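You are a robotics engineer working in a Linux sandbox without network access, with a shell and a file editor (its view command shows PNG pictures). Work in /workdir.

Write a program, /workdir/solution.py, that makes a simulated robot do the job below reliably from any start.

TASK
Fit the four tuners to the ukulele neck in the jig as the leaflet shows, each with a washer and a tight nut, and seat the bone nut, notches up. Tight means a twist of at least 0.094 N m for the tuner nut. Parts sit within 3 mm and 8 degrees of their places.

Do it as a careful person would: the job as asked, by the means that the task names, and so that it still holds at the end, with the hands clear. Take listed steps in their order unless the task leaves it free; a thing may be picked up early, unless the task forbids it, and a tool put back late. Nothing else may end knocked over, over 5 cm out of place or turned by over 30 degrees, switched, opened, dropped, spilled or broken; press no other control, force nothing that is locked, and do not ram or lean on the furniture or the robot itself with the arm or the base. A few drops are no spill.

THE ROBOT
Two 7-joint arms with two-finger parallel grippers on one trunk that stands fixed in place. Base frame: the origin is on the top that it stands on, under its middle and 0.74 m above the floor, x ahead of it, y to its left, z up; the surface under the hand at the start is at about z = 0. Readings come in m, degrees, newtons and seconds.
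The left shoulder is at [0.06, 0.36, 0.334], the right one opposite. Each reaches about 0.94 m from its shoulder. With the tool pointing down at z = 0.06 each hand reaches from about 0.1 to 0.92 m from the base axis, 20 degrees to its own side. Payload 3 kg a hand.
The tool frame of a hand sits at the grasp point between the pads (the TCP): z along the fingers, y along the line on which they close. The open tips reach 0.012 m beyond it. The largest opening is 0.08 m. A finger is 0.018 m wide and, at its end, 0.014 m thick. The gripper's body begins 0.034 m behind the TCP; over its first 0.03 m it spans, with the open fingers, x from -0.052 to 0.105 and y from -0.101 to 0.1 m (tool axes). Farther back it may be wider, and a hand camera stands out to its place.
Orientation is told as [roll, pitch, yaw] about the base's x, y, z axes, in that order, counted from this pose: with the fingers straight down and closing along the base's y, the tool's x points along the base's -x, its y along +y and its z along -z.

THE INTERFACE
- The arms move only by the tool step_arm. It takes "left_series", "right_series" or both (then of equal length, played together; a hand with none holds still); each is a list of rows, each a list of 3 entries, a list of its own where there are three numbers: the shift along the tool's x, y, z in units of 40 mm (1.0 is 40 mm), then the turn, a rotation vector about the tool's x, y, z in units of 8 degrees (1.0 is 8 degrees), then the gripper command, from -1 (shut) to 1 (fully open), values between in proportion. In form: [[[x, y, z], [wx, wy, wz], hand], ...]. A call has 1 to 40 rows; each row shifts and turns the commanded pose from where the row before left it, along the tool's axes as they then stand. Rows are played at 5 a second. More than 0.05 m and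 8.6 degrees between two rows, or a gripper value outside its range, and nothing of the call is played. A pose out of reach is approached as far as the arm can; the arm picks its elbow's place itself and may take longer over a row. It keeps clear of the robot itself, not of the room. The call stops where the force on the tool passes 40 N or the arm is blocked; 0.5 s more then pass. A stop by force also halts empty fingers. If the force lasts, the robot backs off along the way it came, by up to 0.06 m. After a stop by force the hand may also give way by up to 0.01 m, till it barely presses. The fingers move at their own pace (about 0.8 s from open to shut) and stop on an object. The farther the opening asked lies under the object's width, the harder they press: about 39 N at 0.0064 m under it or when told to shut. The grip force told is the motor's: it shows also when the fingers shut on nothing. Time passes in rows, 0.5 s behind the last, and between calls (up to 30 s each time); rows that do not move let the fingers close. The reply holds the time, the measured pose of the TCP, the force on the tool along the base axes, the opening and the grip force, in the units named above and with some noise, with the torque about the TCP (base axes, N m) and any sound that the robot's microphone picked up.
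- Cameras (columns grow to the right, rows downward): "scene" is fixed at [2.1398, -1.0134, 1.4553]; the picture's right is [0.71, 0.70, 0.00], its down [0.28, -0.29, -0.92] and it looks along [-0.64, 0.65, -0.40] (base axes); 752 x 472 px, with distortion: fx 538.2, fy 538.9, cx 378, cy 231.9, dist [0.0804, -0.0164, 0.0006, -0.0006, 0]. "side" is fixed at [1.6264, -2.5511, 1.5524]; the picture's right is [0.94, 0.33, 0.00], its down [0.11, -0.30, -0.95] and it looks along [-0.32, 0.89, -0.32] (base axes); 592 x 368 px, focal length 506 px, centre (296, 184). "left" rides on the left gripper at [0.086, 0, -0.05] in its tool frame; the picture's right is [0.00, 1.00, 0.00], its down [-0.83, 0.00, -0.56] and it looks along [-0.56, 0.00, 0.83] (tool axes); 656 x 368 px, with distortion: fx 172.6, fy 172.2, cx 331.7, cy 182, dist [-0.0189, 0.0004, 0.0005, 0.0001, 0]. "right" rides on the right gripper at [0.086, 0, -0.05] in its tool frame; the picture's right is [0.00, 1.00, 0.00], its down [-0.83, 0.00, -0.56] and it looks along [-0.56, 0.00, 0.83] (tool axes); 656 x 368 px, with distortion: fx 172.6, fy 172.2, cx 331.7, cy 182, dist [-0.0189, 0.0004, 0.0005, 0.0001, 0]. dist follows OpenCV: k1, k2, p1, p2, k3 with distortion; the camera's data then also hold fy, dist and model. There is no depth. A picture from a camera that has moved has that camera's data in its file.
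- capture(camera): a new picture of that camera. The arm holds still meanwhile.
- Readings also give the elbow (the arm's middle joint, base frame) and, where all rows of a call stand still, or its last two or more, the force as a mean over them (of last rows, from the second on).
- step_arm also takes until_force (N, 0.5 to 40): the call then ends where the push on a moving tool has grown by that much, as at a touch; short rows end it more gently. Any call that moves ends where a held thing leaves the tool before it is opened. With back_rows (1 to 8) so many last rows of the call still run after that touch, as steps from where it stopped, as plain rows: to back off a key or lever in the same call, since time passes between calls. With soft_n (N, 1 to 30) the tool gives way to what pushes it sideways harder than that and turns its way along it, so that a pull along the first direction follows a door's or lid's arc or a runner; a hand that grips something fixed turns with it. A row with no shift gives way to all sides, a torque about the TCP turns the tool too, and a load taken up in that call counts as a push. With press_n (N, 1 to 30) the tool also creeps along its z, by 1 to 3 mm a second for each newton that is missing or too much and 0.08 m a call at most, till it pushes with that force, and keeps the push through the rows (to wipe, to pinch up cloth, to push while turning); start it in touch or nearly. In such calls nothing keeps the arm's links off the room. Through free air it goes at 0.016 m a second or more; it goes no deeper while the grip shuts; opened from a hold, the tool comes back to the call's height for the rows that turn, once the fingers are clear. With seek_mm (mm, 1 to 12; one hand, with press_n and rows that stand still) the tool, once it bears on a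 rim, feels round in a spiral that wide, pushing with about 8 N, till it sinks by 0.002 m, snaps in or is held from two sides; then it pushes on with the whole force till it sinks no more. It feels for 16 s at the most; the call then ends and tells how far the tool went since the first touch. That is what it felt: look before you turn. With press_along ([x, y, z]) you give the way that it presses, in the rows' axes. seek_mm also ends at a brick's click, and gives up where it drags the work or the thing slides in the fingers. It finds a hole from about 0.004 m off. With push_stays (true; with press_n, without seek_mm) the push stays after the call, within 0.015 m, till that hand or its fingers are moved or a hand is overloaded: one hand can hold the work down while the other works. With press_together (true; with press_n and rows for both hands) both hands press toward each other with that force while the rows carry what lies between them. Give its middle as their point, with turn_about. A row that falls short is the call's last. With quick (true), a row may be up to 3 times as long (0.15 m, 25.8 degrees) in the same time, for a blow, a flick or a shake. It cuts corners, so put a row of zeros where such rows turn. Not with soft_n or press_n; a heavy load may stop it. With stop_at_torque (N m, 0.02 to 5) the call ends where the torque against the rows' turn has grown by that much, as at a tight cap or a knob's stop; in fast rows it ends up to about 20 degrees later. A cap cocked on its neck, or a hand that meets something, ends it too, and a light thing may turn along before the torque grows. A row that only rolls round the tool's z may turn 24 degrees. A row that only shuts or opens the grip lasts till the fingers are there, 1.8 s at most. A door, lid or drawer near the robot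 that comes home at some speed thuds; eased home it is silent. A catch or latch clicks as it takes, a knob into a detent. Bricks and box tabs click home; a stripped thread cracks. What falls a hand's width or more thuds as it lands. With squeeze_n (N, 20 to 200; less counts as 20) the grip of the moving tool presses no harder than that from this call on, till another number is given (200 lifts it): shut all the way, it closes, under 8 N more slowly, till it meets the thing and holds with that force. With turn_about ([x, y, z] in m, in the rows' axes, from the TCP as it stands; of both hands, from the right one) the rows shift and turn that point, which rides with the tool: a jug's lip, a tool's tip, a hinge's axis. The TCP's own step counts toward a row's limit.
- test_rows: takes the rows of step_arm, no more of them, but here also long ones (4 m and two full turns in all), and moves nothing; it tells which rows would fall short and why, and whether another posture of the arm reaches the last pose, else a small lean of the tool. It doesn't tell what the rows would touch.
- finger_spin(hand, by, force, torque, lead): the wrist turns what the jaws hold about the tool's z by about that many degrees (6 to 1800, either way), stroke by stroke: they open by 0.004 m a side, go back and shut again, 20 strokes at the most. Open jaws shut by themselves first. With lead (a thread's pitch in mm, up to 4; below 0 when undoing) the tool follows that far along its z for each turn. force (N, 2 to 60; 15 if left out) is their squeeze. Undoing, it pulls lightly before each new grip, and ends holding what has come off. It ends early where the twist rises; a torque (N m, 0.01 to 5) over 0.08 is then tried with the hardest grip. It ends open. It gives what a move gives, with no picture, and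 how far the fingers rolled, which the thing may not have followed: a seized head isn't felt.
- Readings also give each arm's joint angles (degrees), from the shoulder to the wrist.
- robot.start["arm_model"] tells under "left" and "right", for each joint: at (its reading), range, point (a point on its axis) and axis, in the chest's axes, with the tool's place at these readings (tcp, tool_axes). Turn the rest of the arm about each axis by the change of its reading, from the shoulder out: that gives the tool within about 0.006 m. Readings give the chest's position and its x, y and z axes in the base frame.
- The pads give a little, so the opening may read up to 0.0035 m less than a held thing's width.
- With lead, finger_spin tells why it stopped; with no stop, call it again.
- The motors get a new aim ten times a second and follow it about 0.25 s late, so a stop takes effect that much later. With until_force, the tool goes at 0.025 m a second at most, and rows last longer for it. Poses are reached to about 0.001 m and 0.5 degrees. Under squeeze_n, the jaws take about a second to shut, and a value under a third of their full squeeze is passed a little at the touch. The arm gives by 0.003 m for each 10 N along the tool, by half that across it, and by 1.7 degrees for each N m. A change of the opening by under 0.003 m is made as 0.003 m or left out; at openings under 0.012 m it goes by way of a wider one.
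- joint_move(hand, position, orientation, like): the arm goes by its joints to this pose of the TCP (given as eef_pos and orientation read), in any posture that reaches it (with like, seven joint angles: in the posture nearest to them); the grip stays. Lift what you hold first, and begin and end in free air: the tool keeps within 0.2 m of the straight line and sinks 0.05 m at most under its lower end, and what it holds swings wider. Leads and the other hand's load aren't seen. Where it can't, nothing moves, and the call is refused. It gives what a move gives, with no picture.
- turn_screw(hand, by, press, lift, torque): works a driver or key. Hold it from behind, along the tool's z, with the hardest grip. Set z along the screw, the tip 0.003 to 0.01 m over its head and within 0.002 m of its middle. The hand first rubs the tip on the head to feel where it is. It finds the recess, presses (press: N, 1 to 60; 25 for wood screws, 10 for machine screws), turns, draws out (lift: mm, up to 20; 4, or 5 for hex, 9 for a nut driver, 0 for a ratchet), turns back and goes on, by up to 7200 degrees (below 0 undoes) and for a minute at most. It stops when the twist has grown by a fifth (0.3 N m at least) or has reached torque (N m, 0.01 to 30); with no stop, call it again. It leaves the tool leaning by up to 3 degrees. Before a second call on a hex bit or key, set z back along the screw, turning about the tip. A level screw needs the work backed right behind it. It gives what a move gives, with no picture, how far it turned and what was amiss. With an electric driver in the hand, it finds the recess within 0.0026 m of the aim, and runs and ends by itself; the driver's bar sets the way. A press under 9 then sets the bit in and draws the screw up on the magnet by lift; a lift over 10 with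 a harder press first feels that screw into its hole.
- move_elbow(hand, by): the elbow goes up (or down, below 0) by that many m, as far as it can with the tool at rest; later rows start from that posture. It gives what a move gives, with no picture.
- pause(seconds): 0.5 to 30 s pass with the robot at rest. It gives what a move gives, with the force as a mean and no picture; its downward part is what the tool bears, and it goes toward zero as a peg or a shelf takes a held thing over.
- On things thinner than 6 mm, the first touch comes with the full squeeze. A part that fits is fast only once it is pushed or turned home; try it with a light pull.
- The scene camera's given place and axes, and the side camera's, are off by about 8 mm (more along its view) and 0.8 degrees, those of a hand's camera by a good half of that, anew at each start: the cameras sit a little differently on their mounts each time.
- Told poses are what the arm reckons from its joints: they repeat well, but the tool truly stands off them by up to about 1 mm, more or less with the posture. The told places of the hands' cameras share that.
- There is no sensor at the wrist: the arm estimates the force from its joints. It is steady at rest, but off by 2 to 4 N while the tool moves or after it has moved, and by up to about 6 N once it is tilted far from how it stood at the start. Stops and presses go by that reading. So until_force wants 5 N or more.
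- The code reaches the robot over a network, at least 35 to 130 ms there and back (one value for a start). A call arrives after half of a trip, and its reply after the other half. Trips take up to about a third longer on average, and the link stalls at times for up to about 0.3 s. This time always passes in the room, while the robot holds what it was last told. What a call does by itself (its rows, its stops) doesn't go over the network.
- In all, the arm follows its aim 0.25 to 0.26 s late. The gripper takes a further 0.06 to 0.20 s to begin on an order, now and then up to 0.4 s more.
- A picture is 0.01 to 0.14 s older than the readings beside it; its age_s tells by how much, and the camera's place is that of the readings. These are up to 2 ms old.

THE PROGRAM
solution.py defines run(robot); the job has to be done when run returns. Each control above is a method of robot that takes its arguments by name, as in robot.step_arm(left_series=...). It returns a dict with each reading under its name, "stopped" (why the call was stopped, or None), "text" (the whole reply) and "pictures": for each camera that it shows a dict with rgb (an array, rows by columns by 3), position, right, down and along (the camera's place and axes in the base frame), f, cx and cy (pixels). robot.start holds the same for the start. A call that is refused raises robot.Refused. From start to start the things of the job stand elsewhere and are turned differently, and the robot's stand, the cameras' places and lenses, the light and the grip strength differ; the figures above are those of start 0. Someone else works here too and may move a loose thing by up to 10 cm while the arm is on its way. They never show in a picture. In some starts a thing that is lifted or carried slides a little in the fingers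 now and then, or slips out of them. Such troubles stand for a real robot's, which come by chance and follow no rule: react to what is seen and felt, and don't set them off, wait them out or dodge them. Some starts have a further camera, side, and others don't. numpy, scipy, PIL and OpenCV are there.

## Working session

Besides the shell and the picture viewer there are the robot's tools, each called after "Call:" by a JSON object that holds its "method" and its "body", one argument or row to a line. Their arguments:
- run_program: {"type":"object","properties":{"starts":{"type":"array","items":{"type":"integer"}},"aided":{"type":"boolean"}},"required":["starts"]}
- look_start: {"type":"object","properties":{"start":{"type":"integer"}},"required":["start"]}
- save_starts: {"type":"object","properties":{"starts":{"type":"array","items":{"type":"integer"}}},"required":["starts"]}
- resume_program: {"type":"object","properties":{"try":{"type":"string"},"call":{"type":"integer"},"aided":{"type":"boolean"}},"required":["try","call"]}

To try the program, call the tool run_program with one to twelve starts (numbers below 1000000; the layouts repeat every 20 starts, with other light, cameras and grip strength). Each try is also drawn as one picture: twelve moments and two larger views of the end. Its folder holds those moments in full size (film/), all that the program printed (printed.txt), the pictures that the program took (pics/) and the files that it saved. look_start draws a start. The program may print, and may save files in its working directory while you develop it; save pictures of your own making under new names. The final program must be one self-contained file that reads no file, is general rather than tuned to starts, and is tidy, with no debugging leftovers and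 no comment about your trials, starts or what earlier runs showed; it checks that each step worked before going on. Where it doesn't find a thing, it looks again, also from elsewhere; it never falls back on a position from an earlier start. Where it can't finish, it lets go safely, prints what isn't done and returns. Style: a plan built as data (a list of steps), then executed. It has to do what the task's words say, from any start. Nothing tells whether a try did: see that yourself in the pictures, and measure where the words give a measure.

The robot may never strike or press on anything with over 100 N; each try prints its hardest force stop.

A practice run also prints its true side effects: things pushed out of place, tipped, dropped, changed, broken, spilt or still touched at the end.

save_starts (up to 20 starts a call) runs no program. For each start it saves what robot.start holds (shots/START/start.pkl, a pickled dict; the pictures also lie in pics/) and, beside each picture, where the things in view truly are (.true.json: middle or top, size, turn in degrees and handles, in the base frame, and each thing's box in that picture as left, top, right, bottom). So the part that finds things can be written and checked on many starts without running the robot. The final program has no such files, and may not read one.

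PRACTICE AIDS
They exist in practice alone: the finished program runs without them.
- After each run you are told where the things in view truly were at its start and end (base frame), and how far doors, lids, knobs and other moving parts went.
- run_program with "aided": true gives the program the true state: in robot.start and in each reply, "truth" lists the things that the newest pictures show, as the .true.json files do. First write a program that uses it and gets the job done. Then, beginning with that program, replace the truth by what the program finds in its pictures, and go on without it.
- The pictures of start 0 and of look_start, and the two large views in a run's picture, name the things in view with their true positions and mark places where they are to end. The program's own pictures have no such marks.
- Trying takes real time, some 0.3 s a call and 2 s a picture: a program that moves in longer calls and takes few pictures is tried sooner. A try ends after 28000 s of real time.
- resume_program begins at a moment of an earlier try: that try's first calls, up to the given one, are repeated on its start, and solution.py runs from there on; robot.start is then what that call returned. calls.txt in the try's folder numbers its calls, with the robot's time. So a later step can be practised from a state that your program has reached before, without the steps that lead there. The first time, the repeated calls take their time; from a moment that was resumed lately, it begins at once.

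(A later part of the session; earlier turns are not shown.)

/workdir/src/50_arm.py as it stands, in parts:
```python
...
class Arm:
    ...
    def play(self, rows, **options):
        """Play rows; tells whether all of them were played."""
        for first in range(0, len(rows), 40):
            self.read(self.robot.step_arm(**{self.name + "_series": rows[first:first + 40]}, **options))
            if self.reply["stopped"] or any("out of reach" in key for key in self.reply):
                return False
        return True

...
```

```bash
cd /workdir; cat src/80_handling.py
```

```text
# ---------------------------------------------------------------- grasps and seats

ALL_ROUND = range(0, 360, 15)
NECK_BALANCE = 20  # where along its length the neck hangs level


@dataclass(frozen=True, eq=False)
class Grasp:
    pose: np.ndarray  # of the tool in the part's frame, as the jaws close
    hold: np.ndarray  # of the part in the tool's frame, once it is pressed between them
    width: float
    cost: float
    lowest: float  # how far above its seat the part is brought; None if the grasp only serves to move it
    rake: float = 0.0  # how far one finger draws the part to the middle as the jaws close


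def grasps(frame, width, headings, leans, pads, lowest=None, cost=0.0, skews=(0,)):
    """Grasps that close across a frame's z, lean about the closing line and have its origin at (x, z) on the pads."""
    found = []
    for heading, lean, skew, (x, z) in itertools.product(headings, leans, skews, pads):
        jaws, pad = frame @ tool_down((0, 0, 0), heading) @ turn(Y, lean), shift(-x, 0, -z)
        found.append(Grasp(jaws @ turn(X, skew) @ pad, inverse(jaws @ pad), width,
                           cost + 0.5 * abs(lean) + abs(skew) + 2 * abs(x), lowest))
    return found


def tuner_grasps(side):
    bush, knob = shift(0, 0, 26), shift(31, 5 * side, 6) @ turn(X, 90)
    return (grasps(bush, 7.7, ALL_ROUND, steps(30, 10), [(0, 2)], -4)
            + grasps(bush, 7.7, ALL_ROUND, steps(90, 10), [(0, 2), (-4, 8), (4, 8)])
            + grasps(bush, 7.7, np.arange(0, 360, 7.5), steps(90, 10), [(0, 8), (0, 9.8)], cost=60)
            + grasps(knob, 5.6, (0, 180), steps(180, 15), [(0, 8)], cost=30, skews=steps(20, 10)))


def neck_grasps():
    found = []
    for y in NECK_BALANCE + np.array([0, -20, 25, -45, 50]):
        middle, width, leans, cost = shift(0, y, 70), 38.9 + 0.039 * y, steps(20, 10), abs(y - NECK_BALANCE) / 2
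        found += grasps(middle, width, [-90], leans, [(0, 6)], -1.5, cost)
        for roll, span, pad in ((0, width, 6), (-90, 20, 4), (90, 20, 4), (180, width, 8)):
            found += grasps(middle @ turn(Y, roll), span, (-90, 90), leans, [(0, pad)], None, cost, steps(20, 10))
    return found


def washer_grasps():
    rim, headings = shift(0, 0, WASHER_HEIGHT / 2), np.arange(0, 360, 7.5)
    return ([grasp for lean in steps(20, 5)
             for grasp in grasps(rim, 17, headings, [lean], [(0, 5.5 + 0.12 * abs(lean))], 9.5)]
            + grasps(rim, 17, ALL_ROUND, [0], [(0, 11.3)], 9.5, cost=40)
            + grasps(rim, 17, ALL_ROUND, steps(90, 10), [(0, 9.5), (-8.3, 11.7), (8.3, 11.7)], cost=40))


def nut_grasps():
    middle, flats = shift(0, 0, NUT_HEIGHT / 2), range(0, 360, 60)
    return (grasps(middle, 13.1, flats, [0], [(0, 10)], 3)
            + grasps(middle, 13.1, flats, steps(90, 10), [(x, 10) for x in (0, -6, 6, -9, 9)])
            + grasps(middle, 14.0, ALL_ROUND, steps(90, 10), [(x, 10) for x in (0, -5, 5)], cost=25))


def bone_grasps():
    faces, ends = (-90, 90), (0, 180)
    return (grasps(shift(0, 0, 7.5), 5, faces, [0], [(x, 10.2) for x in (0, -4, 4)], -1.5)
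            + grasps(shift(0, 0, 6), 5, faces, steps(60, 10), [(x, 9) for x in (0, -12, 12)])
            + grasps(shift(0, 0, 5), 36, ends, steps(180, 5), [(0, 9), (-7.5, 10.9), (7.5, 10.9)]))


def pinches(part, headings):
    """Grasps across a ring or the bone nut in whatever way it lies; it may turn as the jaws close."""
    frame, corners = inverse(part.pose) @ shift(*part.centre), apply(part.pose, part.shape.corners)
    widths = [np.ptp(corners @ level(heading + 90)) for heading in headings]
    pads = list(itertools.product(steps(9, 3), (6, 9, 11.5)))
    return [grasp for heading, width in zip(headings, widths)
            for grasp in grasps(frame, width, [heading], steps(30, 10), pads, cost=4 * width)]


def raking(choice):
    """The same grasps with the hand set off to either side, as far as the open jaws allow."""
    return [replace(grasp, pose=grasp.pose @ shift(0, side * rake, 0), rake=rake)
            for grasp in choice for rake in [(WIDEST - 10 - grasp.width) / 2] for side in (-1, 1)]


@dataclass(frozen=True, eq=False)
class Recipe:
    """How a part is held and brought into its seat."""
    grasps: list
    hover: float  # height over the seat at which it is clear of everything
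    entered: float  # if it stops higher than this over the seat, it stands on a rim
    force: float  # that ends the way down
    squeeze: float = 200


RECIPES = {
    TUNERS[1]: Recipe(tuner_grasps(1), 14, 3.5, 12),
    TUNERS[-1]: Recipe(tuner_grasps(-1), 14, 3.5, 12),
    NECK: Recipe(neck_grasps(), 38, 2, 12),
    WASHER: Recipe(washer_grasps(), 26, 15, 5, squeeze=20),
    NUT: Recipe(nut_grasps(), 25, 12.5, 6),
    BONE: Recipe(bone_grasps(), 12, 2, 8)}
MARGINS = [(14, 3.0, 0), (9, 1.5, 20), (5, 0.5, 50)]  # opening over the part's width, room kept, cost
LANE_X, LANE_Y, LANE_HEIGHT = 115, 265, 75  # the way round the jig on which parts are carried


def drawn_back(pose, length):
    """A tool pose drawn back along the jaws' faces, as nearly upward as they allow."""
    return shift(*length * unit(Z - pose[2, 1] * pose[:3, 1])) @ pose


def hand_tilt(pose):
    return 180 - tilt(pose)


def attitudes(shape, hold, width, drop=0.0):
    """Tool poses that set a held part on a spot at the origin, with their costs; round it the floor may drop."""
    fingers, options = finger_shape(round(width + RELEASE)).corners, []
    topples = 1 if shape in (WASHER, NUT) else 2
    for lean in steps(55, 5):
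        tool = FINGERS_DOWN @ turn(Y, lean)
        bottom, fingertip, hand = (apply(tool, corners)[:, 2].min() for corners in (
            apply(hold, shape.corners), fingers, HAND.corners + 3 * Z))
        fall = max(0, bottom - min(fingertip, hand + drop) + 1)
        options.append((topples * tilt(tool @ hold) + 0.3 * abs(lean) + 1.5 * fall + 20 * max(0, fall - 9) + 0.2 * drop,
                        raised(tool, fall + 0.5 - bottom)))
    return sorted(options, key=lambda option: option[0])


def on_rest(roll, yaw):
    """The neck's pose on the mat with its head just above the rest."""
    rolled = turn(Y, roll) @ shift(*-HEAD.centre)
    head, heel = (apply(rolled, NECK.corners[end * NECK.corners[:, 1] > 100])[:, 2].min() for end in (-1, 1))
    pitch = np.degrees(np.arctan2(MAT_TOP - heel - REST_TOP + head, 315))
    return shift(*REST_MIDDLE) @ shift(0, 0, 1 - head) @ turn(Z, yaw) @ turn(X, pitch) @ rolled


# ---------------------------------------------------------------- taking and putting down

class Handler(Stock):
    """Plans and makes the moves with a part in the hand."""

    def jaws_fit(self, arm, pose, opening, margin, ignore=None):
        """Whether the hand can come down to a pose with this opening, keeping a margin to its sides."""
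        return (all(arm.reaches(drawn_back(pose, back), 3, 170) for back in (0, 40))
                and self.room(arm, pose, opening, ignore) > -0.4
                and all(self.room(arm, drawn_back(pose, back), opening, ignore) > margin
                        for back in (margin + 0.6, 10, 20, 30, 40)))

    def takings(self, part, rate, choice=None):
        """Arm, grasp and opening for each way to take a part, roomy and well rated ones first."""
        choice, options = choice or RECIPES[part.shape].grasps, []
        poses = part.pose @ np.array([grasp.pose for grasp in choice])
        above_ground = (self.ground().settle(HAND, poses) - poses)[:, 2, 3] < 1
        for rank, arm in enumerate(self.arms_for(part.centre)):
            for grasp, pose in itertools.compress(zip(choice, poses), above_ground):
                cost = rate(arm, grasp) if hand_tilt(pose) < 52 else None
                if cost is not None:
                    cost += 100 * rank + hand_tilt(pose) / 2 + arm.strain(pose)
                    options += [(cost + extra, arm, grasp, min(WIDEST, grasp.width + 2 * grasp.rake + wider), margin)
                                for wider, margin, extra in MARGINS]
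        for _, arm, grasp, opening, margin in sorted(options, key=lambda option: option[0]):
            pose, shut = part.pose @ grasp.pose, grasp.width + 2
            if (self.jaws_fit(arm, pose, opening, margin) and self.room(arm, pose, shut, part) > -0.4
                    and Thing(finger_shape(round(shut)), np.eye(4)).clearance(Thing(part.shape, grasp.hold)) > 0):
                yield arm, grasp, opening

    def can_take(self, part):
        return next(self.takings(part, lambda *_: 0), None) is not None

    def free_seats(self, arm, part, grasp):
        """Vacant seats and the tool pose at each: the least strained first, and those behind others."""
        options = [(seat, raised(self.jig.pose @ seat @ grasp.pose, max(1, grasp.lowest))) for seat in self.vacant(part)]
        return sorted(options, key=lambda option: arm.strain(option[1]) - flat_distance(option[1][:3, 3], part.centre) / 20)

    def fittings(self, part):
        """Arm, grasp, opening and seat for each way to fit a part from where it lies."""
        def rate(arm, grasp):
            if grasp.lowest is None or (part is self.neck and arm is self.right):
                return None
            if part.shape in (WASHER, NUT):
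                return grasp.cost
            return min((grasp.cost + arm.strain(pose) for _, pose in self.free_seats(arm, part, grasp)), default=None)

        for arm, grasp, opening in self.takings(part, rate):
            for seat, pose in self.free_seats(arm, part, grasp):
                if arm.reaches(pose) and self.jaws_fit(arm, pose, grasp.width + RELEASE, 0.5, part):
                    yield arm, grasp, opening, seat
                    break

    def clear_spots(self, arm, part):
        """Level spots with room for a part, each with the drop around it: on the mat and on the neck's rest."""
        heights = Ground([thing for thing in self.things if thing is not part])
        near, wide = (np.vstack([ring(radius, 0, 40) for radius in range(4, most, 6)]) for most in (56, 140))
        places = apply(self.mat.pose, grid(np.arange(-50, 215, 12), steps(460, 12)).reshape(-1, 3))
        places = [place + heights.under(place) * Z for place in places
                  if np.ptp(heights.under(place + near)) == 0 and heights.under(place) < MAT_TOP + 1]
        places.sort(key=lambda place: flat_distance(place, part.centre) + flat_distance(place, arm.shoulder + 430 * X)
                    + 200 * part.snags * (heights.under(place + wide).max() > REST_TOP))
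        return {0.0: places[:30:5], REST_TOP - MAT_TOP: [apply(self.mat.pose, REST_MIDDLE)]}

    def ways_down(self, part, hold, width):
        """Cost, tool pose and drop of the attitudes in which a part can be set down, the best first."""
        drops = [0.0] + [REST_TOP - MAT_TOP] * (self.neck.seat is not None)
        return sorted(((cost, tool, drop) for drop in drops for cost, tool in attitudes(part.shape, hold, width, drop)[:3]),
                      key=lambda option: option[0])

    def resting_places(self, arm, part, hold, width):
        """Tool poses that leave a part on a clear spot, as upright as may be."""
        if part is self.neck:
            rolls = sorted(steps(max(0, tilt(part.pose) - 15), 4), key=abs)
            poses = [self.mat.pose @ on_rest(roll, yaw) @ inverse(hold)
                     for roll in rolls for yaw in sorted(steps(12, 4), key=abs)]
        else:
            places, poses = self.clear_spots(arm, part), []
            for _, tool, drop in self.ways_down(part, hold, width):
                held = tool @ hold
                # a part that will topple is left pointing outward, from where the hand can come at it aslant
                easy_yaw = 30 * arm.side - bearing(held[:3, 2]) if tilt(held) > 25 else -45 * arm.side
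                poses += [shift(*place) @ turn(Z, easy_yaw + self.swing + yaw) @ shift(*-apply(held, part.shape.centre)[:2]) @ tool
                          for yaw in sorted(steps(180, 30), key=abs) for place in places[drop]]
        for pose in poses:
            if (hand_tilt(pose) < 60 and arm.reaches(pose) and self.jaws_fit(arm, pose, width + RELEASE, 0.5, part)
                    and all(Thing(part.shape, raised(pose @ hold, 3)).clearance(thing) > 0
                            for thing in self.things if thing is not part)):
                yield pose

    def take_to_fit(self, part):
        """Take a part so that it can be fitted; gives the arm, the grasp and the seat, or None."""
        for arm, grasp, opening, seat in itertools.islice(self.fittings(part), 20):
            if self.take(arm, part, grasp, opening):
                return arm, grasp, seat
        return None

    def rearrange(self, part):
        """Move a part that cannot be fitted from where it lies to a clear spot."""
        def rate(_, grasp):
            if part is self.neck:
                return 2 * hand_tilt(grasp.pose) + grasp.cost / 2
            return self.ways_down(part, grasp.hold, grasp.width)[0][0] + grasp.cost / 2

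        options = [self.takings(part, rate)]
        if part.shape in (WASHER, NUT, BONE):
            direct = pinches(part, bearing(self.jig.pose[:3, 0]) + np.arange(0, 360, 10))
            options += [self.takings(part, lambda _, grasp: grasp.cost, choice) for choice in (direct, raking(direct))]
        for arm, grasp, opening in itertools.chain(*(itertools.islice(option, 60) for option in options)):
            can_rest = next(self.resting_places(arm, part, grasp.hold, grasp.width), None) is not None
            if can_rest and self.take(arm, part, grasp, opening):
                return self.set_aside(arm)
        if part.kind and part.snags > 1:
            self.forget(part)
        raise Stuck("there is no room to take hold of the part")

    def reach_round(self, arm, part, grasp, opening):
        """Bring the open jaws down round a part; tells whether the arm has a way there."""
        pose = part.pose @ grasp.pose
        self.call_on(arm).asked_opening = opening
        way = self.route(arm, drawn_back(pose, 40))
        if way is None or not arm.can_follow(way + [pose]):
            return False
        self.follow(arm, way)
        self.check_still_there(part, arm.look())
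        arm.move(drawn_back(pose, 20), stride=10)
        arm.feel(pose, 4, 8)
        if gap(arm.pose, pose)[0] > 2:
            raise Trouble("the jaws met something on their way down")
        arm.centre_jaws(pose)
        return True

    def take(self, arm, part, grasp, opening):
        """Grip and lift a part; tells whether the arm has a way there."""
        if not self.reach_round(arm, part, grasp, opening):
            return False
        miss = (inverse(arm.pose) @ part.pose @ grasp.pose)[:3, 3]
        arm.grip(0, RECIPES[part.shape].squeeze)
        if not arm.holds(grasp.width):
            arm.grip(opening)
            if part.kind and part.snags > 1:
                self.forget(part)
            raise Trouble("the jaws did not close on the part")
        arm.load, arm.hold, arm.held_width = part, shift(miss[0], 0, miss[2]) @ grasp.hold, grasp.width
        if not arm.move(raised(arm.aim, self.lift(arm)), stride=8) or arm.has_slipped:
            raise Trouble("the part did not come up with the jaws")
        return True

    def lift(self, arm):
        """How high a load is lifted; a neck that is held off its balance may dip."""
        return 60 + 1.2 * abs(inverse(arm.hold)[1, 3] - NECK_BALANCE) if arm.load is self.neck else 25

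    def check_still_there(self, part, view):
        hiding = self.screens(part.centre, part)
        pose = fit(part.shape, part.pose, [view], FLAT, COARSE[2:], hiding)
        found, expected = support(part.shape, pose, [view], hiding)
        moved = found < 0.2 * (expected - 15) or np.linalg.norm(apply(pose, part.shape.centre) - part.centre) > 3
        if moved and not self.mirages_at(part.centre):  # a part that was found there again merely shows badly
            self.mirages.append(part.centre)
            raise (Astray if part is self.neck else Trouble)("the part has moved")

    def let_go(self, arm):
        """Open the jaws and draw back; a neck that stands aslant is rolled on by drawing aside first."""
        part = arm.load
        arm.release()
        if part is self.neck and tilt(part.pose) > 25:
            arm.move(shift(*40 * unit(-arm.aim[:3, 2] * (1, 1, 0)) + 10 * Z) @ arm.aim, stride=3, until_force=20)
        arm.move(drawn_back(arm.aim, 30), stride=8)

    def set_aside(self, arm):
        for pose in itertools.islice(self.resting_places(arm, arm.load, arm.hold, arm.held_width), 12):
            way = self.route(arm, raised(pose, self.lift(arm) - 5))
            if way and arm.can_follow(way + [pose]):
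                self.follow(arm, way + [raised(pose, 20)])
                arm.feel(pose, 3, 7)
                return self.let_go(arm)
        self.park(arm, unwind=True)
        raise Trouble("there is no clear spot to put the part down")

    def check_hold(self, arm, view):
        """See whether the load has slid down or turned between the jaws."""
        part = arm.load
        if arm.has_slipped:
            raise Trouble("the part has turned over in the jaws")
        if part.kind in (TUNER_KIND, BONE_KIND):
            spins = steps(15 * (part.kind is TUNER_KIND), 2.5)
            poses = np.array([raised(part.pose, -slide) @ turn(Z, spin) for slide in np.arange(-2, 9, 0.7) for spin in spins])
            pose = search(part.shape, poses, [view], 1.0, 1)[0]
            pose = fit(part.shape, pose, [view], (0.1, 0.1, 1.5, 0, 0, spins.max() / 4), frame=pose)
            if match(part.shape, pose, [view]) > max(0.35, match(part.shape, part.pose, [view]) + 0.16):
                arm.hold = inverse(arm.pose) @ pose
                part.put(pose)

    def over(self, arm, seat, height):
        """The tool pose that has its load this high over a seat."""
        return raised(self.jig.pose @ seat @ inverse(arm.hold), height)

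    def lane(self, arm, end):
        """Tool poses that lead to the head over the open mat; a part that fell beside the neck would be out of reach."""
        (x, y, _), (end_x, end_y, end_z) = apply(inverse(self.jig.pose), [arm.aim[:3, 3], end[:3, 3]])
        beside = (LANE_X, np.clip(y, -LANE_Y, LANE_Y), LANE_HEIGHT)
        if abs(x) < 40 and abs(y) < 215:
            return []
        if arm.load.kind is TUNER_KIND and y < -215:
            places = [(end_x, -LANE_Y, end_z)]
        else:
            places = [beside, (LANE_X, end_y, end_z)]
        return [shift(*place) @ turn(Z, bearing(place - arm.shoulder) - bearing(end[:3, 3] - arm.shoulder))
                @ shift(*-end[:3, 3]) @ end for place in apply(self.jig.pose, places)]

    def carry(self, arm, seat):
        """Bring the load over its seat, and measure both from there."""
        hover, views = RECIPES[arm.load.shape].hover, []
        for pose in self.lane(arm, self.over(arm, seat, hover + 12)):
            way = self.route(arm, pose)
            if way:
                self.follow(arm, way)
        for height in (hover + 12, hover):
            views.append(arm.look())
            self.check_hold(arm, views[-1])
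            if not self.refit_jig(views) and height == hover:
                self.measure_jig(arm)
            self.travel(arm, self.over(arm, seat, height))

    def insert(self, arm, seat, lowest):
        """Lower the load into its seat, trying small offsets while it lands on a rim."""
        recipe = RECIPES[arm.load.shape]
        self.carry(arm, seat)
        for offset in np.vstack([ring(0, 0, 1), ring(0.8, 0, 5), ring(1.6, 0, 8)]):
            aside = shift(*offset)
            if offset.any():
                arm.move(raised(arm.aim, 2.5), aside @ self.over(arm, seat, self.height_over(arm, seat) + 2.5))
            arm.feel(aside @ self.over(arm, seat, lowest), 2, recipe.force)
            if arm.has_slipped:
                raise Trouble("the part has slipped out of the jaws")
            if self.height_over(arm, seat) < recipe.entered:
                return
        raise Trouble("the part does not go into its place")

    def height_over(self, arm, seat):
        return arm.pose[2, 3] - self.over(arm, seat, 0)[2, 3]
```

```bash
cd /workdir; cat dev/track.py; python3 dev/track.py 045_start156 jig | head -40; awk '$1>=245 && $1<=320' runs/045_start156/moves.txt | sed 's/step_arm//; s/ j (.*)//' | cut -c1-150 | grep -v "until_force': 12" | head -60
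```

```text
import sys
exec(open('/workdir/dev/snap.py').read())
run,key=sys.argv[1:3]; seen=[]; n=0
for f in sorted(glob.glob(rd(run)+'/k*.pkl')):
    d=_U(open(f,'rb')).load(); j=d['job']
    for t in d.get('truth') or []:
        c=np.array(t['centre'])*1000
        if key in t['name'] and all(np.linalg.norm(s-c)>3 for s in seen) and c[2]<100 and n<25:
            print(f.split('/')[-1][:12],f1(c),'jig',f1(apply(inverse(j.jig.pose),c)),'size',f1(np.array(t['size'])*1000)); seen.append(c); n+=1
k013_notice. (425.0 10.0 33.0) jig (-0.2 0.2 33.0) size (420.0 120.0 46.0)
k062_look15. (418.0 3.0 33.0) jig (-8.4 -7.8 33.0) size (420.0 120.0 46.0)
k143_jig.pkl (490.0 -84.0 33.0) jig (74.8 -84.2 33.0) size (420.0 120.0 46.0)
245  right 1 {'squeeze_n': 200} (341.2 -388.0 28.0) (-0.2 10.0 87.1) F (-1.6 0.0 0.7) w6.7 
246  right 6  (341.1 -387.7 52.9) (-0.3 10.0 87.1) F (-0.5 1.1 1.0) w6.7 
248  right 11  (444.5 -254.4 101.8) (0.2 10.4 18.4) F (-0.9 0.1 0.1) w6.4 
249 capture 58 right
251  right 5  (445.6 -161.7 101.6) (-0.1 10.2 30.0) F (-2.9 -1.1 0.0) w6.4 
252 capture 59 right
254  right 3  (446.2 -160.7 93.0) (-0.2 9.9 30.1) F (-0.1 1.4 10.2) w6.4 
257  right 4  (445.4 -162.0 93.6) (0.1 10.3 30.0) F (-0.8 0.0 -0.2) w6.4 
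260  right 4  (445.3 -162.2 93.9) (-0.1 10.3 29.8) F (-0.3 1.0 0.9) w6.4 
263  right 4  (444.0 -162.5 93.2) (0.1 10.1 29.7) F (0.9 0.5 -0.3) w6.4 
266  right 4  (443.6 -163.9 92.5) (-0.4 10.2 29.6) F (-1.1 0.1 0.4) w6.4 
269  right 4  (444.6 -163.7 93.0) (0.3 10.3 29.8) F (1.3 -0.9 -1.0) w6.4 
272  right 4  (446.1 -162.0 91.9) (-0.2 10.1 30.3) F (-2.1 -0.2 0.4) w6.4 
275  right 4  (445.3 -162.2 89.0) (-0.4 10.3 30.1) F (-1.6 -1.8 2.7) w6.4 
278  right 4  (444.9 -160.8 88.1) (0.0 9.8 29.9) F (0.1 -3.1 -1.4) w6.4 
281  right 4  (443.3 -161.4 85.4) (0.3 10.0 29.7) F (-0.5 1.9 -3.2) w6.4 
283  right 4  (443.3 -161.9 87.1) (-0.3 10.0 30.1) F (-0.1 0.5 0.0) w6.4 
286  right 4  (442.6 -164.0 86.6) (0.2 9.9 29.7) F (1.0 3.6 1.4) w6.4 
289  right 4  (443.8 -164.2 87.4) (-0.3 10.4 30.1) F (-1.0 3.9 -0.1) w6.4 
292  right 4  (444.9 -164.2 86.3) (-0.1 10.2 29.6) F (0.4 1.1 0.0) w6.4 
295 pause right 0 {'seconds': 1} (445.7 -164.0 84.4) (-0.3 10.2 29.6) F (0.1 2.4 1.6) w6.4 
296  right 8 {'until_force': 15} (445.4 -163.8 128.9) (-0.4 10.4 29.6) F (-0.3 0.2 0.1) w6.4 
299  right 12  (394.4 -422.0 47.7) (0.0 9.5 90.0) F (-1.0 -1.1 5.9) w6.7 
300  right 9 {'until_force': 7} (394.5 -421.4 46.9) (0.1 9.7 89.9) F (-1.0 0.4 -0.6) w6.7: the force on the tool changed by as much as was asked; the 
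301  right 1 {'squeeze_n': 200} (394.9 -421.1 47.3) (0.1 9.7 89.9) F (-0.8 0.6 -0.3) w16.5 
302  right 6  (394.1 -421.1 77.3) (0.1 9.7 89.9) F (-1.0 -0.5 0.4) w16.5 
304  right 8  (402.9 -411.5 97.6) (-0.1 0.1 135.3) F (-0.8 -0.9 0.1) w16.5 
305 capture 60 right
307  right 5  (395.6 -327.0 97.2) (-0.2 0.1 135.3) F (-0.1 -1.6 -0.6) w16.5 
308 capture 61 right
310  right 6  (356.5 -458.1 97.0) (0.0 0.1 134.8) F (0.5 -0.2 -0.1) w16.5 
311 capture 62 right
313  right 7  (467.9 -386.6 152.0) (-0.1 0.1 134.8) F (-0.7 -0.7 0.9) w16.5 
314 capture 63 right
316  right 6  (468.5 -507.3 152.1) (0.0 0.1 134.8) F (-0.9 0.7 -0.1) w16.5 
317 capture 64 right
319  right 14  (331.3 -507.4 151.9) (0.1 0.1 45.0) F (-0.9 -1.1 -0.5) w16.5 
320 capture 65 right
```

```bash
cd /workdir; awk '/== 8 /,/== 11 /' runs/045_start156/log.txt | cut -c1-170 | grep -v "take.*False" | head -50; grep -n "capture 1[2-4][0-9]" runs/045_start156/moves.txt | sed -n '1p;8p;14p;20p;24p'
```

```text
== 8 put in tuner 4 call 566 real 1158
  look 125 tuner- (83.3 -417.6 0.0) y-158 t0 s0.51 true+0.9 moved 1.3
  hover 126 m0.49 w203 (-0.1 0.1 0.0)
  take right tuner True tilt 0 yaw 65 open+14 cost 0 w6.7 miss (-0.5 0.0 0.5)
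  jig 127 1 True (0.4 0.1) m0.74
  jig 128 2 True (0.1 -0.1) m0.74
   tap (-0.4 0.2 8.4)
   tap (1.3 0.1 9.2)
   tap (0.2 0.6 8.5)
   tap (-0.4 0.3 1.1)
  jig 131 3 True (0.3 -0.3) m0.64
  look 131 tuner- (-20.2 -173.7 48.0) y179 t3 s0.53 true+0.5 moved 0.5
== 9 make room for the neck call 613 real 1251
== 10 lower the neck over the posts call 613 real 1251
  jig 134 3 True (-0.7 0.2) m0.61
  tuners 134 0.47 0.54 0.49 0.55
  neck at 139 (151.7 213.7 -13.2) (7.3 -1.3 -178.5) corr (-1.8 0.3 -0.9) m0.71
  hover 140 m0.52 w142 (0.8 -0.9 0.0)
  take right neck True tilt 5 yaw -91 open+14 cost 25 w41.8 miss (-0.4 0.0 -0.1)
  set aside neck (166.2 18.6 -3.7) y0 t0 s0.00 true+110.0
  jig 143 3 False (0.0 0.0) m-0.01
!! 664 lower the neck over the posts: the jig is not where it was
 fixtures jig [492.06 -83.71   0.  ] yaw 9.5 tilt 0.0 0.52 neck (103.1 96.7 -22.3) y-27 t4 s0.00 true+1.8 0.67 leaf (223.7 21.4) 0.34
  jig 150 3 True (-0.5 0.5) m0.62
  tuners 150 0.49 0.50 0.54 0.49
  neck at 155 (30.5 108.3 -34.1) (4.2 -1.4 -27.0) corr (-1.4 -0.7 -0.8) m0.74
  hover 156 m0.64 w280 (-0.1 -0.4 0.0)
  take left neck True tilt 4 yaw -108 open+14 cost 0 w40.0 miss (0.1 0.0 0.3)
  watch 157 head (2.0 0.0 43.3) (-0.4 -0.1 0.1) corr (0.7 0.5 1.5) m0.73
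  watch 158 head (0.3 -0.0 37.9) (0.1 0.1 -0.0) corr (-0.5 0.0 -0.1) m0.77
  watch 159 head (0.1 -0.1 34.7) (0.2 0.2 -0.1) corr (0.4 0.1 -0.2) m0.76
  watch 160 head (-0.5 0.1 25.8) (-0.3 -0.1 -0.1) corr (-0.3 0.1 0.0) m0.74
  watch 161 head (0.0 0.5 14.5) (-0.2 0.2 -0.1) corr (0.3 -0.3 -0.2) m0.59
  watch 162 head (-0.1 0.2 5.7) (-0.0 0.8 -0.2) corr (0.2 0.3 -0.0) m0.43
  neck at 167 (-1.3 -0.8 -0.3) (-0.1 -0.3 0.1) corr (-1.2 -0.6 -1.5) m0.58
  jig 167 5 True (-0.5 0.0) m0.60
  tuners 167 0.42 0.50 0.48 0.43
== 11 put on washer 1 call 755 real 1535
375:560 capture 120 right
393:586 capture 127 right
419:619 capture 133 right
432:639 capture 139 left
449:664 capture 143 right
```

```bash
cd /workdir; awk '$1>=636 && $1<=664' runs/045_start156/moves.txt | sed 's/step_arm//' | cut -c1-170; grep -n "^6[45][0-9] " runs/045_start156/calls.txt | head -20; ls runs/045_start156/film; grep -E "take (right|left) neck|neck at|set aside neck" runs/044_start156/log.txt runs/045_start141/log.txt | grep -v False | cut -c1-150
```

```text
636 capture 138 left
638  left 4  (619.9 -102.6 152.8) (0.1 0.0 -44.9) F (-2.9 -1.6 -0.4) w80.0 j (-109.6 -52.4 136.8 79.9 37.7 62.5 -23.9) 
639 capture 139 left
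641  left 21  (481.2 520.8 259.8) (0.0 0.0 -44.8) F (-1.5 -1.1 -1.4) w80.0 j (-69.5 -16.4 48.2 142.2 15.9 50.0 -77.7) 
644  right 20  (565.0 -159.2 104.7) (4.7 -0.8 -91.0) F (-0.8 -0.9 0.9) w55.7 j (-90.9 -47.5 114.4 126.5 62.5 44.9 73.3) 
645 capture 140 right
646  right 4  (566.5 -159.7 86.7) (4.7 -0.8 -91.0) F (-0.7 0.8 1.5) w55.7 j (-93.0 -49.1 117.2 125.6 64.7 43.8 72.1) 
647  right 8 {'until_force': 8} (568.5 -158.8 66.0) (4.7 -0.8 -91.0) F (-0.9 0.4 -0.1) w55.7 j (-95.3 -51.1 120.1 124.3 67.2 42.7 70.8) 
648  right 1 {'squeeze_n': 200} (568.4 -158.9 66.1) (4.6 -0.9 -91.0) F (-0.6 -0.9 0.2) w41.8 j (-95.2 -51.2 120.0 124.2 67.0 42.9 71.0) 
649  right 17  (568.2 -158.6 185.0) (4.6 -1.0 -91.0) F (-1.2 0.2 -2.1) w41.8 j (-83.0 -42.8 102.2 126.4 52.7 51.8 78.5) 
652  right 29  (589.3 82.9 83.9) (0.5 0.1 88.7) F (-2.4 2.7 -0.7) w47.6 j (-110.4 -50.7 143.8 90.6 36.2 51.3 -68.8) 
653  right 9 {'until_force': 7} (588.9 84.4 72.3) (0.4 -0.1 87.7) F (-1.7 2.9 0.1) w47.0 j (-110.5 -52.0 144.1 90.4 37.4 50.4 -68.2) stopped in row 6 (right hand): the fo
654  right 1 {'squeeze_n': 200} (589.7 83.3 72.9) (0.4 -0.1 88.6) F (0.2 0.5 1.1) w56.0 j (-110.7 -51.9 144.2 90.4 37.2 50.3 -69.2) 
655  right 6  (588.9 83.4 101.7) (0.4 -0.1 88.6) F (-0.6 0.3 0.5) w56.0 j (-109.3 -49.2 142.3 91.1 36.1 52.6 -68.7) 
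657  right 11  (415.3 -152.6 129.0) (-0.1 0.1 90.6) F (0.5 1.0 1.2) w56.0 j (-76.6 -2.3 107.9 154.3 4.8 25.1 -63.6) 
658 capture 141 right
660  right 5  (467.4 -85.9 128.0) (0.2 -0.3 90.0) F (-0.1 1.2 0.4) w56.0 j (-90.9 -19.2 127.4 138.0 28.9 33.5 -76.7) 
661 capture 142 right
663  right 4  (413.3 -66.2 129.1) (-0.2 0.1 90.0) F (0.1 -0.8 0.8) w56.0 j (-79.4 -13.8 122.3 144.6 23.6 29.9 -67.0) 
664 capture 143 right
640:640 766.8 s test_rows
641:641 771.7 s step_arm
642:642 771.8 s test_rows
643:643 771.9 s test_rows
644:644 776.5 s step_arm
645:645 776.5 s capture
646:646 778.0 s step_arm
647:647 780.1 s step_arm
648:648 781.6 s step_arm
649:649 785.6 s step_arm
650:650 785.7 s test_rows
651:651 785.8 s test_rows
652:652 792.2 s step_arm
653:653 794.1 s step_arm
654:654 795.1 s step_arm
655:655 796.9 s step_arm
656:656 797.0 s test_rows
657:657 799.8 s step_arm
658:658 799.8 s capture
659:659 799.9 s test_rows
00_0s.png
01_61s.png
02_108s.png
03_190s.png
04_267s.png
05_416s.png
06_595s.png
07_864s.png
08_1011s.png
09_1292s.png
10_1621s.png
11_2015s.png
runs/044_start156/log.txt:  neck at 80 (146.8 199.8 -12.8) (-6.8 1.4 179.0) corr (-3.6 2.5 -0.5) m0.71
runs/044_start156/log.txt:  take right neck True tilt 4 yaw -91 open+14 cost 25 w41.8 miss (0.4 0.0 0.2)
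runs/044_start156/log.txt:  set aside neck (164.6 1.0 -9.8) y-0 t0 s0.00 true+107.9
runs/044_start156/log.txt:  neck at 89 (163.4 0.2 -11.7) (-0.0 -0.2 -0.1) corr (-1.2 -1.4 -2.1) m0.72
runs/044_start156/log.txt:  take left neck True tilt 0 yaw -90 open+14 cost 0 w40.0 miss (-0.3 0.0 -0.5)
runs/044_start156/log.txt:  neck at 101 (-0.3 -1.8 0.2) (-0.0 -0.1 -0.0) corr (-0.7 -0.9 -1.1) m0.62
runs/045_start141/log.txt:  neck at 82 (199.0 210.0 -40.8) (1.3 14.3 172.5) corr (-0.3 6.1 -1.0) m0.74
runs/045_start141/log.txt:  take left neck True tilt 9 yaw 83 open+14 cost 0 w40.0 miss (-0.4 0.0 0.1)
runs/045_start141/log.txt:  neck at 94 (0.4 1.0 -0.1) (0.1 -0.1 0.2) corr (-0.2 0.9 -1.2) m0.59
```

View /workdir/runs/045_start156/film.png

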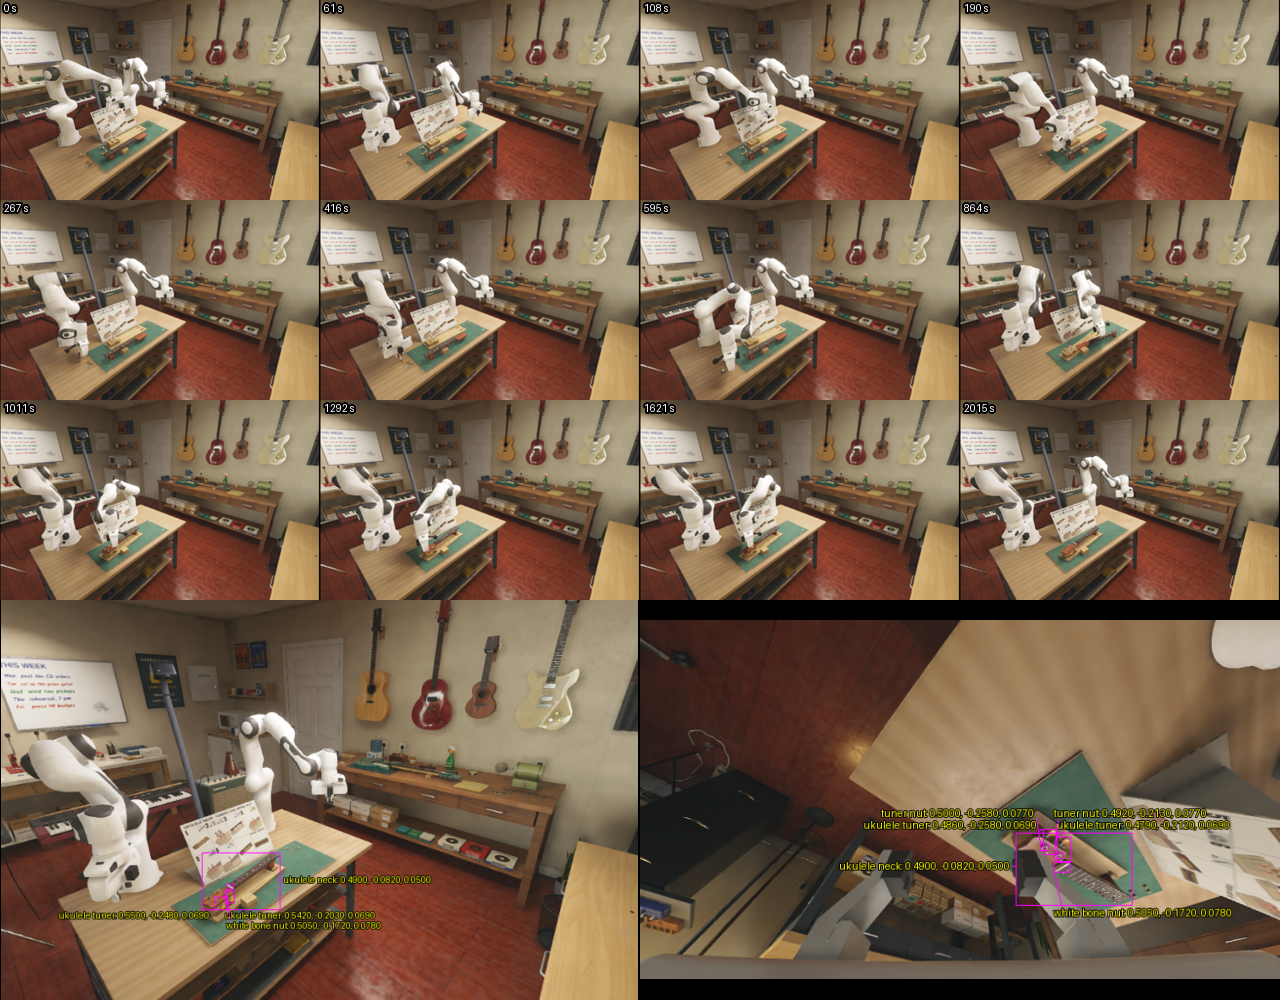

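```bash
cd /workdir; cat dev/snap.py | head -60; cat dev/fake.py | head -50; ls runs/045_start156/*.pkl | sed -n '1,200p' | grep -E "k13|k14|step10"
```

```text
exec(open('/workdir/dev/lib.py').read())
NAMED={k:v for k,v in globals().items() if isinstance(v,(Shape,Kind)) or k in ('Job','Arm','Thing')}; NAMED.update(T1=TUNERS[1],T2=TUNERS[-1])
class _U(pickle.Unpickler):
    def persistent_load(self,k): return None if k=='robot' else NAMED[k]
def rd(run): return sorted(glob.glob(f'/workdir/runs/{run}*'),key=len)[0]
def picsin(d): return sorted((f for f in glob.glob(d+'/pics/*.png') if not f.split('/')[-1].startswith('000')),key=lambda f:int(f.split('/')[-1].split('_')[0]))
def pics(run): return picsin(rd(run))
def snapf(f):
    d=_U(open(f,'rb')).load(); j=d['job']; V=[]; P=picsin(f.rsplit('/',1)[0])
    for m in d.get('views',[]):
        p=P[m['n']-1]; js=json.load(open(p[:-3]+'json')); js['rgb']=cv2.imread(p)[:,:,::-1].copy(); a=getattr(j,m['name']); o=a.pose,a.opening; a.pose,a.opening=m['tool'],m['opening']; V.append(View(js,a)); a.pose,a.opening=o
    return j,V
def SN(run,n,tag=''): return snapf(sorted(glob.glob(rd(run)+f'/k{n:03d}_{tag}*.pkl'))[0])
def f1(v): return '('+' '.join('%.1f'%x for x in np.ravel(v))+')'
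def holder(j): return j.left if j.left.load else j.right
import re
def moveviews(run,j):
    """All views of a run, from moves.txt, with the mounts of job j."""
    d=rd(run); P=picsin(d); last={}; V={}
    for l in open(d+'/moves.txt'):
        w=l.split()
        if w[1]=='capture':
            n=int(w[2]); a=getattr(j,w[3]); p=P[n-1]; js=json.load(open(p[:-3]+'json')); js['rgb']=cv2.imread(p)[:,:,::-1].copy()
            o=a.pose,a.opening; a.pose,a.opening=last[w[3]]; V[n]=View(js,a); a.pose,a.opening=o
        else:
            m=re.search(r'\(([-\d. ]+)\) \(([-\d. ]+)\) F \([^)]*\) w([-\d.]+)',l); T=shift(*map(float,m[1].split())); T[:3,:3]=Rotation.from_euler('xyz',list(map(float,m[2].split())),degrees=True).as_matrix(); last[w[2]]=(T@FINGERS_DOWN,float(m[3]))
    return V
def JOB(run,name): return _U(open(rd(run)+'/'+name+'.pkl','rb')).load()['job']
def crops(V,W,half=30,size=180,per=8,most=16,lab=None):
    ims=[]
    for i,v in enumerate(V):
        w=W if np.ndim(W)==1 else W[i]
        c=v.project(np.array(w,float)[None])[0].astype(int); P=cv2.copyMakeBorder(v.rgb,half,half,half,half,0); c=np.clip(c,0,np.array(v.rgb.shape[1::-1])-1)
        im=cv2.resize(P[c[1]:c[1]+2*half,c[0]:c[0]+2*half],(size,size),interpolation=cv2.INTER_CUBIC); cv2.putText(im,str(lab[i] if lab else i),(3,14),0,.45,(255,255,0)); ims.append(im)
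    ims=ims[:most]; ims+=[ims[0]*0]*(-len(ims)%per)
    cv2.imwrite('/workdir/v/a.png',np.vstack([np.hstack(ims[i:i+per]) for i in range(0,len(ims),per)])[:,:,::-1])
exec(open('/workdir/dev/lib.py').read())
START=pickle.load(open('/workdir/shots/0/start.pkl','rb'))
PARTS=pickle.load(open('/workdir/data/parts.pkl','rb'))
KN={k.name:k for k in KINDS}
class FakeRobot:
    start=START
    class Refused(Exception): pass
    def test_rows(self,**k): return {}
def fake_move(self,*poses,**k):
    self.aim=self.pose=poses[-1]; self.opening=self.held_width if self.load else self.asked_opening
    if self.load: self.load.put(self.pose@self.hold)
    return True
def fake_job(s):
    Arm.move=fake_move; Arm.look=lambda self:None; Arm.grip=lambda self,o,q=0:setattr(self,'asked_opening',o); Arm.holds=lambda self,w:True
    Job.check_still_there=Job.check_hold=Job.refit_jig=Job.find_missing=lambda *a,**k:True
    j=Job(FakeRobot()); b,T=BIG(s); j.things=[T[3],T[2],T[0],T[1]]; j.mat,j.leaflet,j.jig,j.neck=j.things
    for k,side,pose,*r in PARTS[s]:
        if k=='washer': continue
        kind=KN[k]; sh=kind.shapes[side<0]
        if kind is NUT_KIND and tilt(pose)>90: pose=pose@about(NUT.centre,turn(Y,180))
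        j.things.append(Thing(sh,pose,kind,.5))
    for x,y in PEGS: j.things.append(Thing(WASHER,j.mat.pose@shift(x,y,18),WASHER_KIND,.8))
    return j
def nm(j,t): return t.kind.name if t.kind else {MAT:'mat',JIG:'jig',NECK:'neck',LEAFLET:'leaf'}[t.shape]
def worst(j,arm,pose,opening):
    mv=dict(fing=Thing(finger_shape(round(opening)),pose),hand=Thing(HAND,pose),fore=arm.forearm(pose))
    return min([(round(float(m.low[2]),1),k,'table') for k,m in mv.items()]+[(round(float(m.clearance(t)),1),k,nm(j,t)) for k,m in mv.items() for t in j.things])
def why(j,part,arm,fits=False,n=6):
    out=[]
    for g in RECIPES[part.shape].grasps:
        p=part.pose@g.pose
        if hand_tilt(p)<50 and (g.lowest is not None or not fits):
            w=min(worst(j,arm,p,g.width+5),worst(j,arm,p,g.width+2),worst(j,arm,drawn_back(p,10),g.width+5))
            out.append((w,arm.reaches(p,3),f'tilt {hand_tilt(p):.0f} yaw {tool_yaw(p):.0f} w{g.width} wr {np.linalg.norm(arm.wrist(p)[0]-arm.shoulder):.0f} j7 {arm.wrist(p)[1]:.0f}'))
    for r in (True,False):
        for o in sorted([o for o in out if o[1]==r],reverse=True)[:n]: print('  ',o)
def whyroute(j,arm,end):
    start=arm.aim; tight=[(p[:3,3],j.room(arm,p)-1) for p in (start,end)]; print('   from',start[:3,3],round(tool_yaw(start)),'to',end[:3,3],round(tool_yaw(end)),round(hand_tilt(end)),[round(t[1],1) for t in tight])
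    for way in list(j.ways(arm,start,end))[::3]:
        for p in between([start]+way,12,7):
            need=min([9.]+[r+.2*np.linalg.norm(p[:3,3]-q) for q,r in tight])
            if not(arm.reaches(p,0) or np.linalg.norm(p[:3,3]-start[:3,3])<40) or j.room(arm,p)<need:
                print('    ',p[:3,3].round(),round(tool_yaw(p)),'wr',round(np.linalg.norm(arm.wrist(p)[0]-arm.shoulder)),round(arm.wrist(p)[1]),worst(j,arm,p,arm.asked_opening),round(j.room(arm,p),1),round(need,1)); break
runs/045_start156/k038_look13.pkl
runs/045_start156/k044_look13.pkl
runs/045_start156/k047_look14.pkl
runs/045_start156/k053_look14.pkl
runs/045_start156/k131_jig.pkl
runs/045_start156/k131_look15.pkl
runs/045_start156/k134_jig.pkl
runs/045_start156/k139_mneck.pkl
runs/045_start156/k140_still3.pkl
runs/045_start156/k143_jig.pkl
runs/045_start156/step10.pkl
```

```bash
cd /workdir; cat src/10_geometry.py | sed -n 1,129p; grep -n "NECK\b\|REST" src/20_shapes.py | head -40
```

```text
"""Fit four tuners, washers, nuts and the bone nut to a ukulele neck in its jig.

Lengths are millimetres, angles are degrees and poses are 4x4 matrices in the base
frame. Parts are found by fitting their edges to pictures of the hand cameras.
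"""
import itertools
from dataclasses import dataclass, replace
from functools import cached_property, lru_cache

import cv2
import numpy as np
from scipy.spatial.transform import Rotation


class Trouble(Exception):
    """A step did not work."""


class Stuck(Trouble):
    """An arm has no way to where it is wanted."""


class Astray(Trouble):
    """The jig or the neck is not where it was believed to be."""


# ---------------------------------------------------------------- geometry

X, Y, Z = np.eye(3)
FINGERS_DOWN = np.diag([-1.0, 1.0, -1.0, 1.0])


def shift(x=0.0, y=0.0, z=0.0):
    pose = np.eye(4)
    pose[:3, 3] = x, y, z
    return pose


def turn(axis, degrees=1.0):
    """Rotation by the vector axis * degrees."""
    pose = np.eye(4)
    pose[:3, :3] = cv2.Rodrigues(np.radians(np.asarray(axis, float) * degrees))[0]
    return pose


def turn_vector(pose):
    return Rotation.from_matrix(pose[:3, :3]).as_rotvec(degrees=True)


def inverse(pose):
    return np.linalg.inv(pose)


def apply(pose, points):
    return np.asarray(points, float) @ pose[:3, :3].T + pose[:3, 3]


def about(point, motion):
    """The motion, carried out about a point instead of the origin."""
    return shift(*point) @ motion @ shift(*-np.asarray(point, float))


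def blend(start, end, share):
    pose = start @ turn(turn_vector(inverse(start) @ end), share)
    pose[:3, 3] = start[:3, 3] + share * (end[:3, 3] - start[:3, 3])
    return pose


def gap(first, second):
    """Distance and angle between two poses."""
    between = inverse(first) @ second
    return np.linalg.norm(between[:3, 3]), np.linalg.norm(turn_vector(between))


def unit(vectors):
    vectors = np.asarray(vectors, float)
    return vectors / (np.linalg.norm(vectors, axis=-1, keepdims=True) + 1e-12)


def onto(first, second):
    """The least turn that takes one unit vector to another."""
    axis = np.cross(first, second)
    return turn(unit(axis), np.degrees(np.arctan2(np.linalg.norm(axis), first @ second)))


def wrap(degrees):
    return (degrees + 180) % 360 - 180


def bearing(vector):
    return np.degrees(np.arctan2(vector[1], vector[0]))


def level(degrees):
    """The horizontal unit vector with this bearing."""
    return turn(Z, degrees)[:3, 0]


def tilt(pose):
    """Angle between the pose's z and the vertical."""
    return np.degrees(np.arccos(np.clip(pose[2, 2], -1, 1)))


def tool_down(point, yaw):
    """Tool pose with the fingers straight down; the camera trails behind the yaw."""
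    return shift(*point) @ turn(Z, yaw) @ FINGERS_DOWN


def tool_yaw(pose):
    return bearing(pose[:3, 1]) - 90


def raised(pose, height):
    return shift(0, 0, height) @ pose


def levelled(pose):
    """The pose, set upright on the bench."""
    return shift(*pose[:2, 3]) @ turn(Z, bearing(pose[:3, 0]))


def between(poses, stride, swing):
    """Poses along the straight lines from the first pose through the others."""
    for start, end in zip(poses, poses[1:]):
        distance, angle = gap(start, end)
        count = int(max(1, np.ceil(distance / stride), np.ceil(angle / swing)))
        yield from (blend(start, end, (i + 1) / count) for i in range(count))


146:PEG_SHOULDER, REST_TOP = 18.0, 48.0
147:REST_MIDDLE = (165.0, -150.0, REST_TOP)
217:              box((140, 190), (-175, -125), (MAT_TOP, REST_TOP), rims=(0, 0.3), sides=0)]
243:HEAD, NECK = neck_shapes()
```

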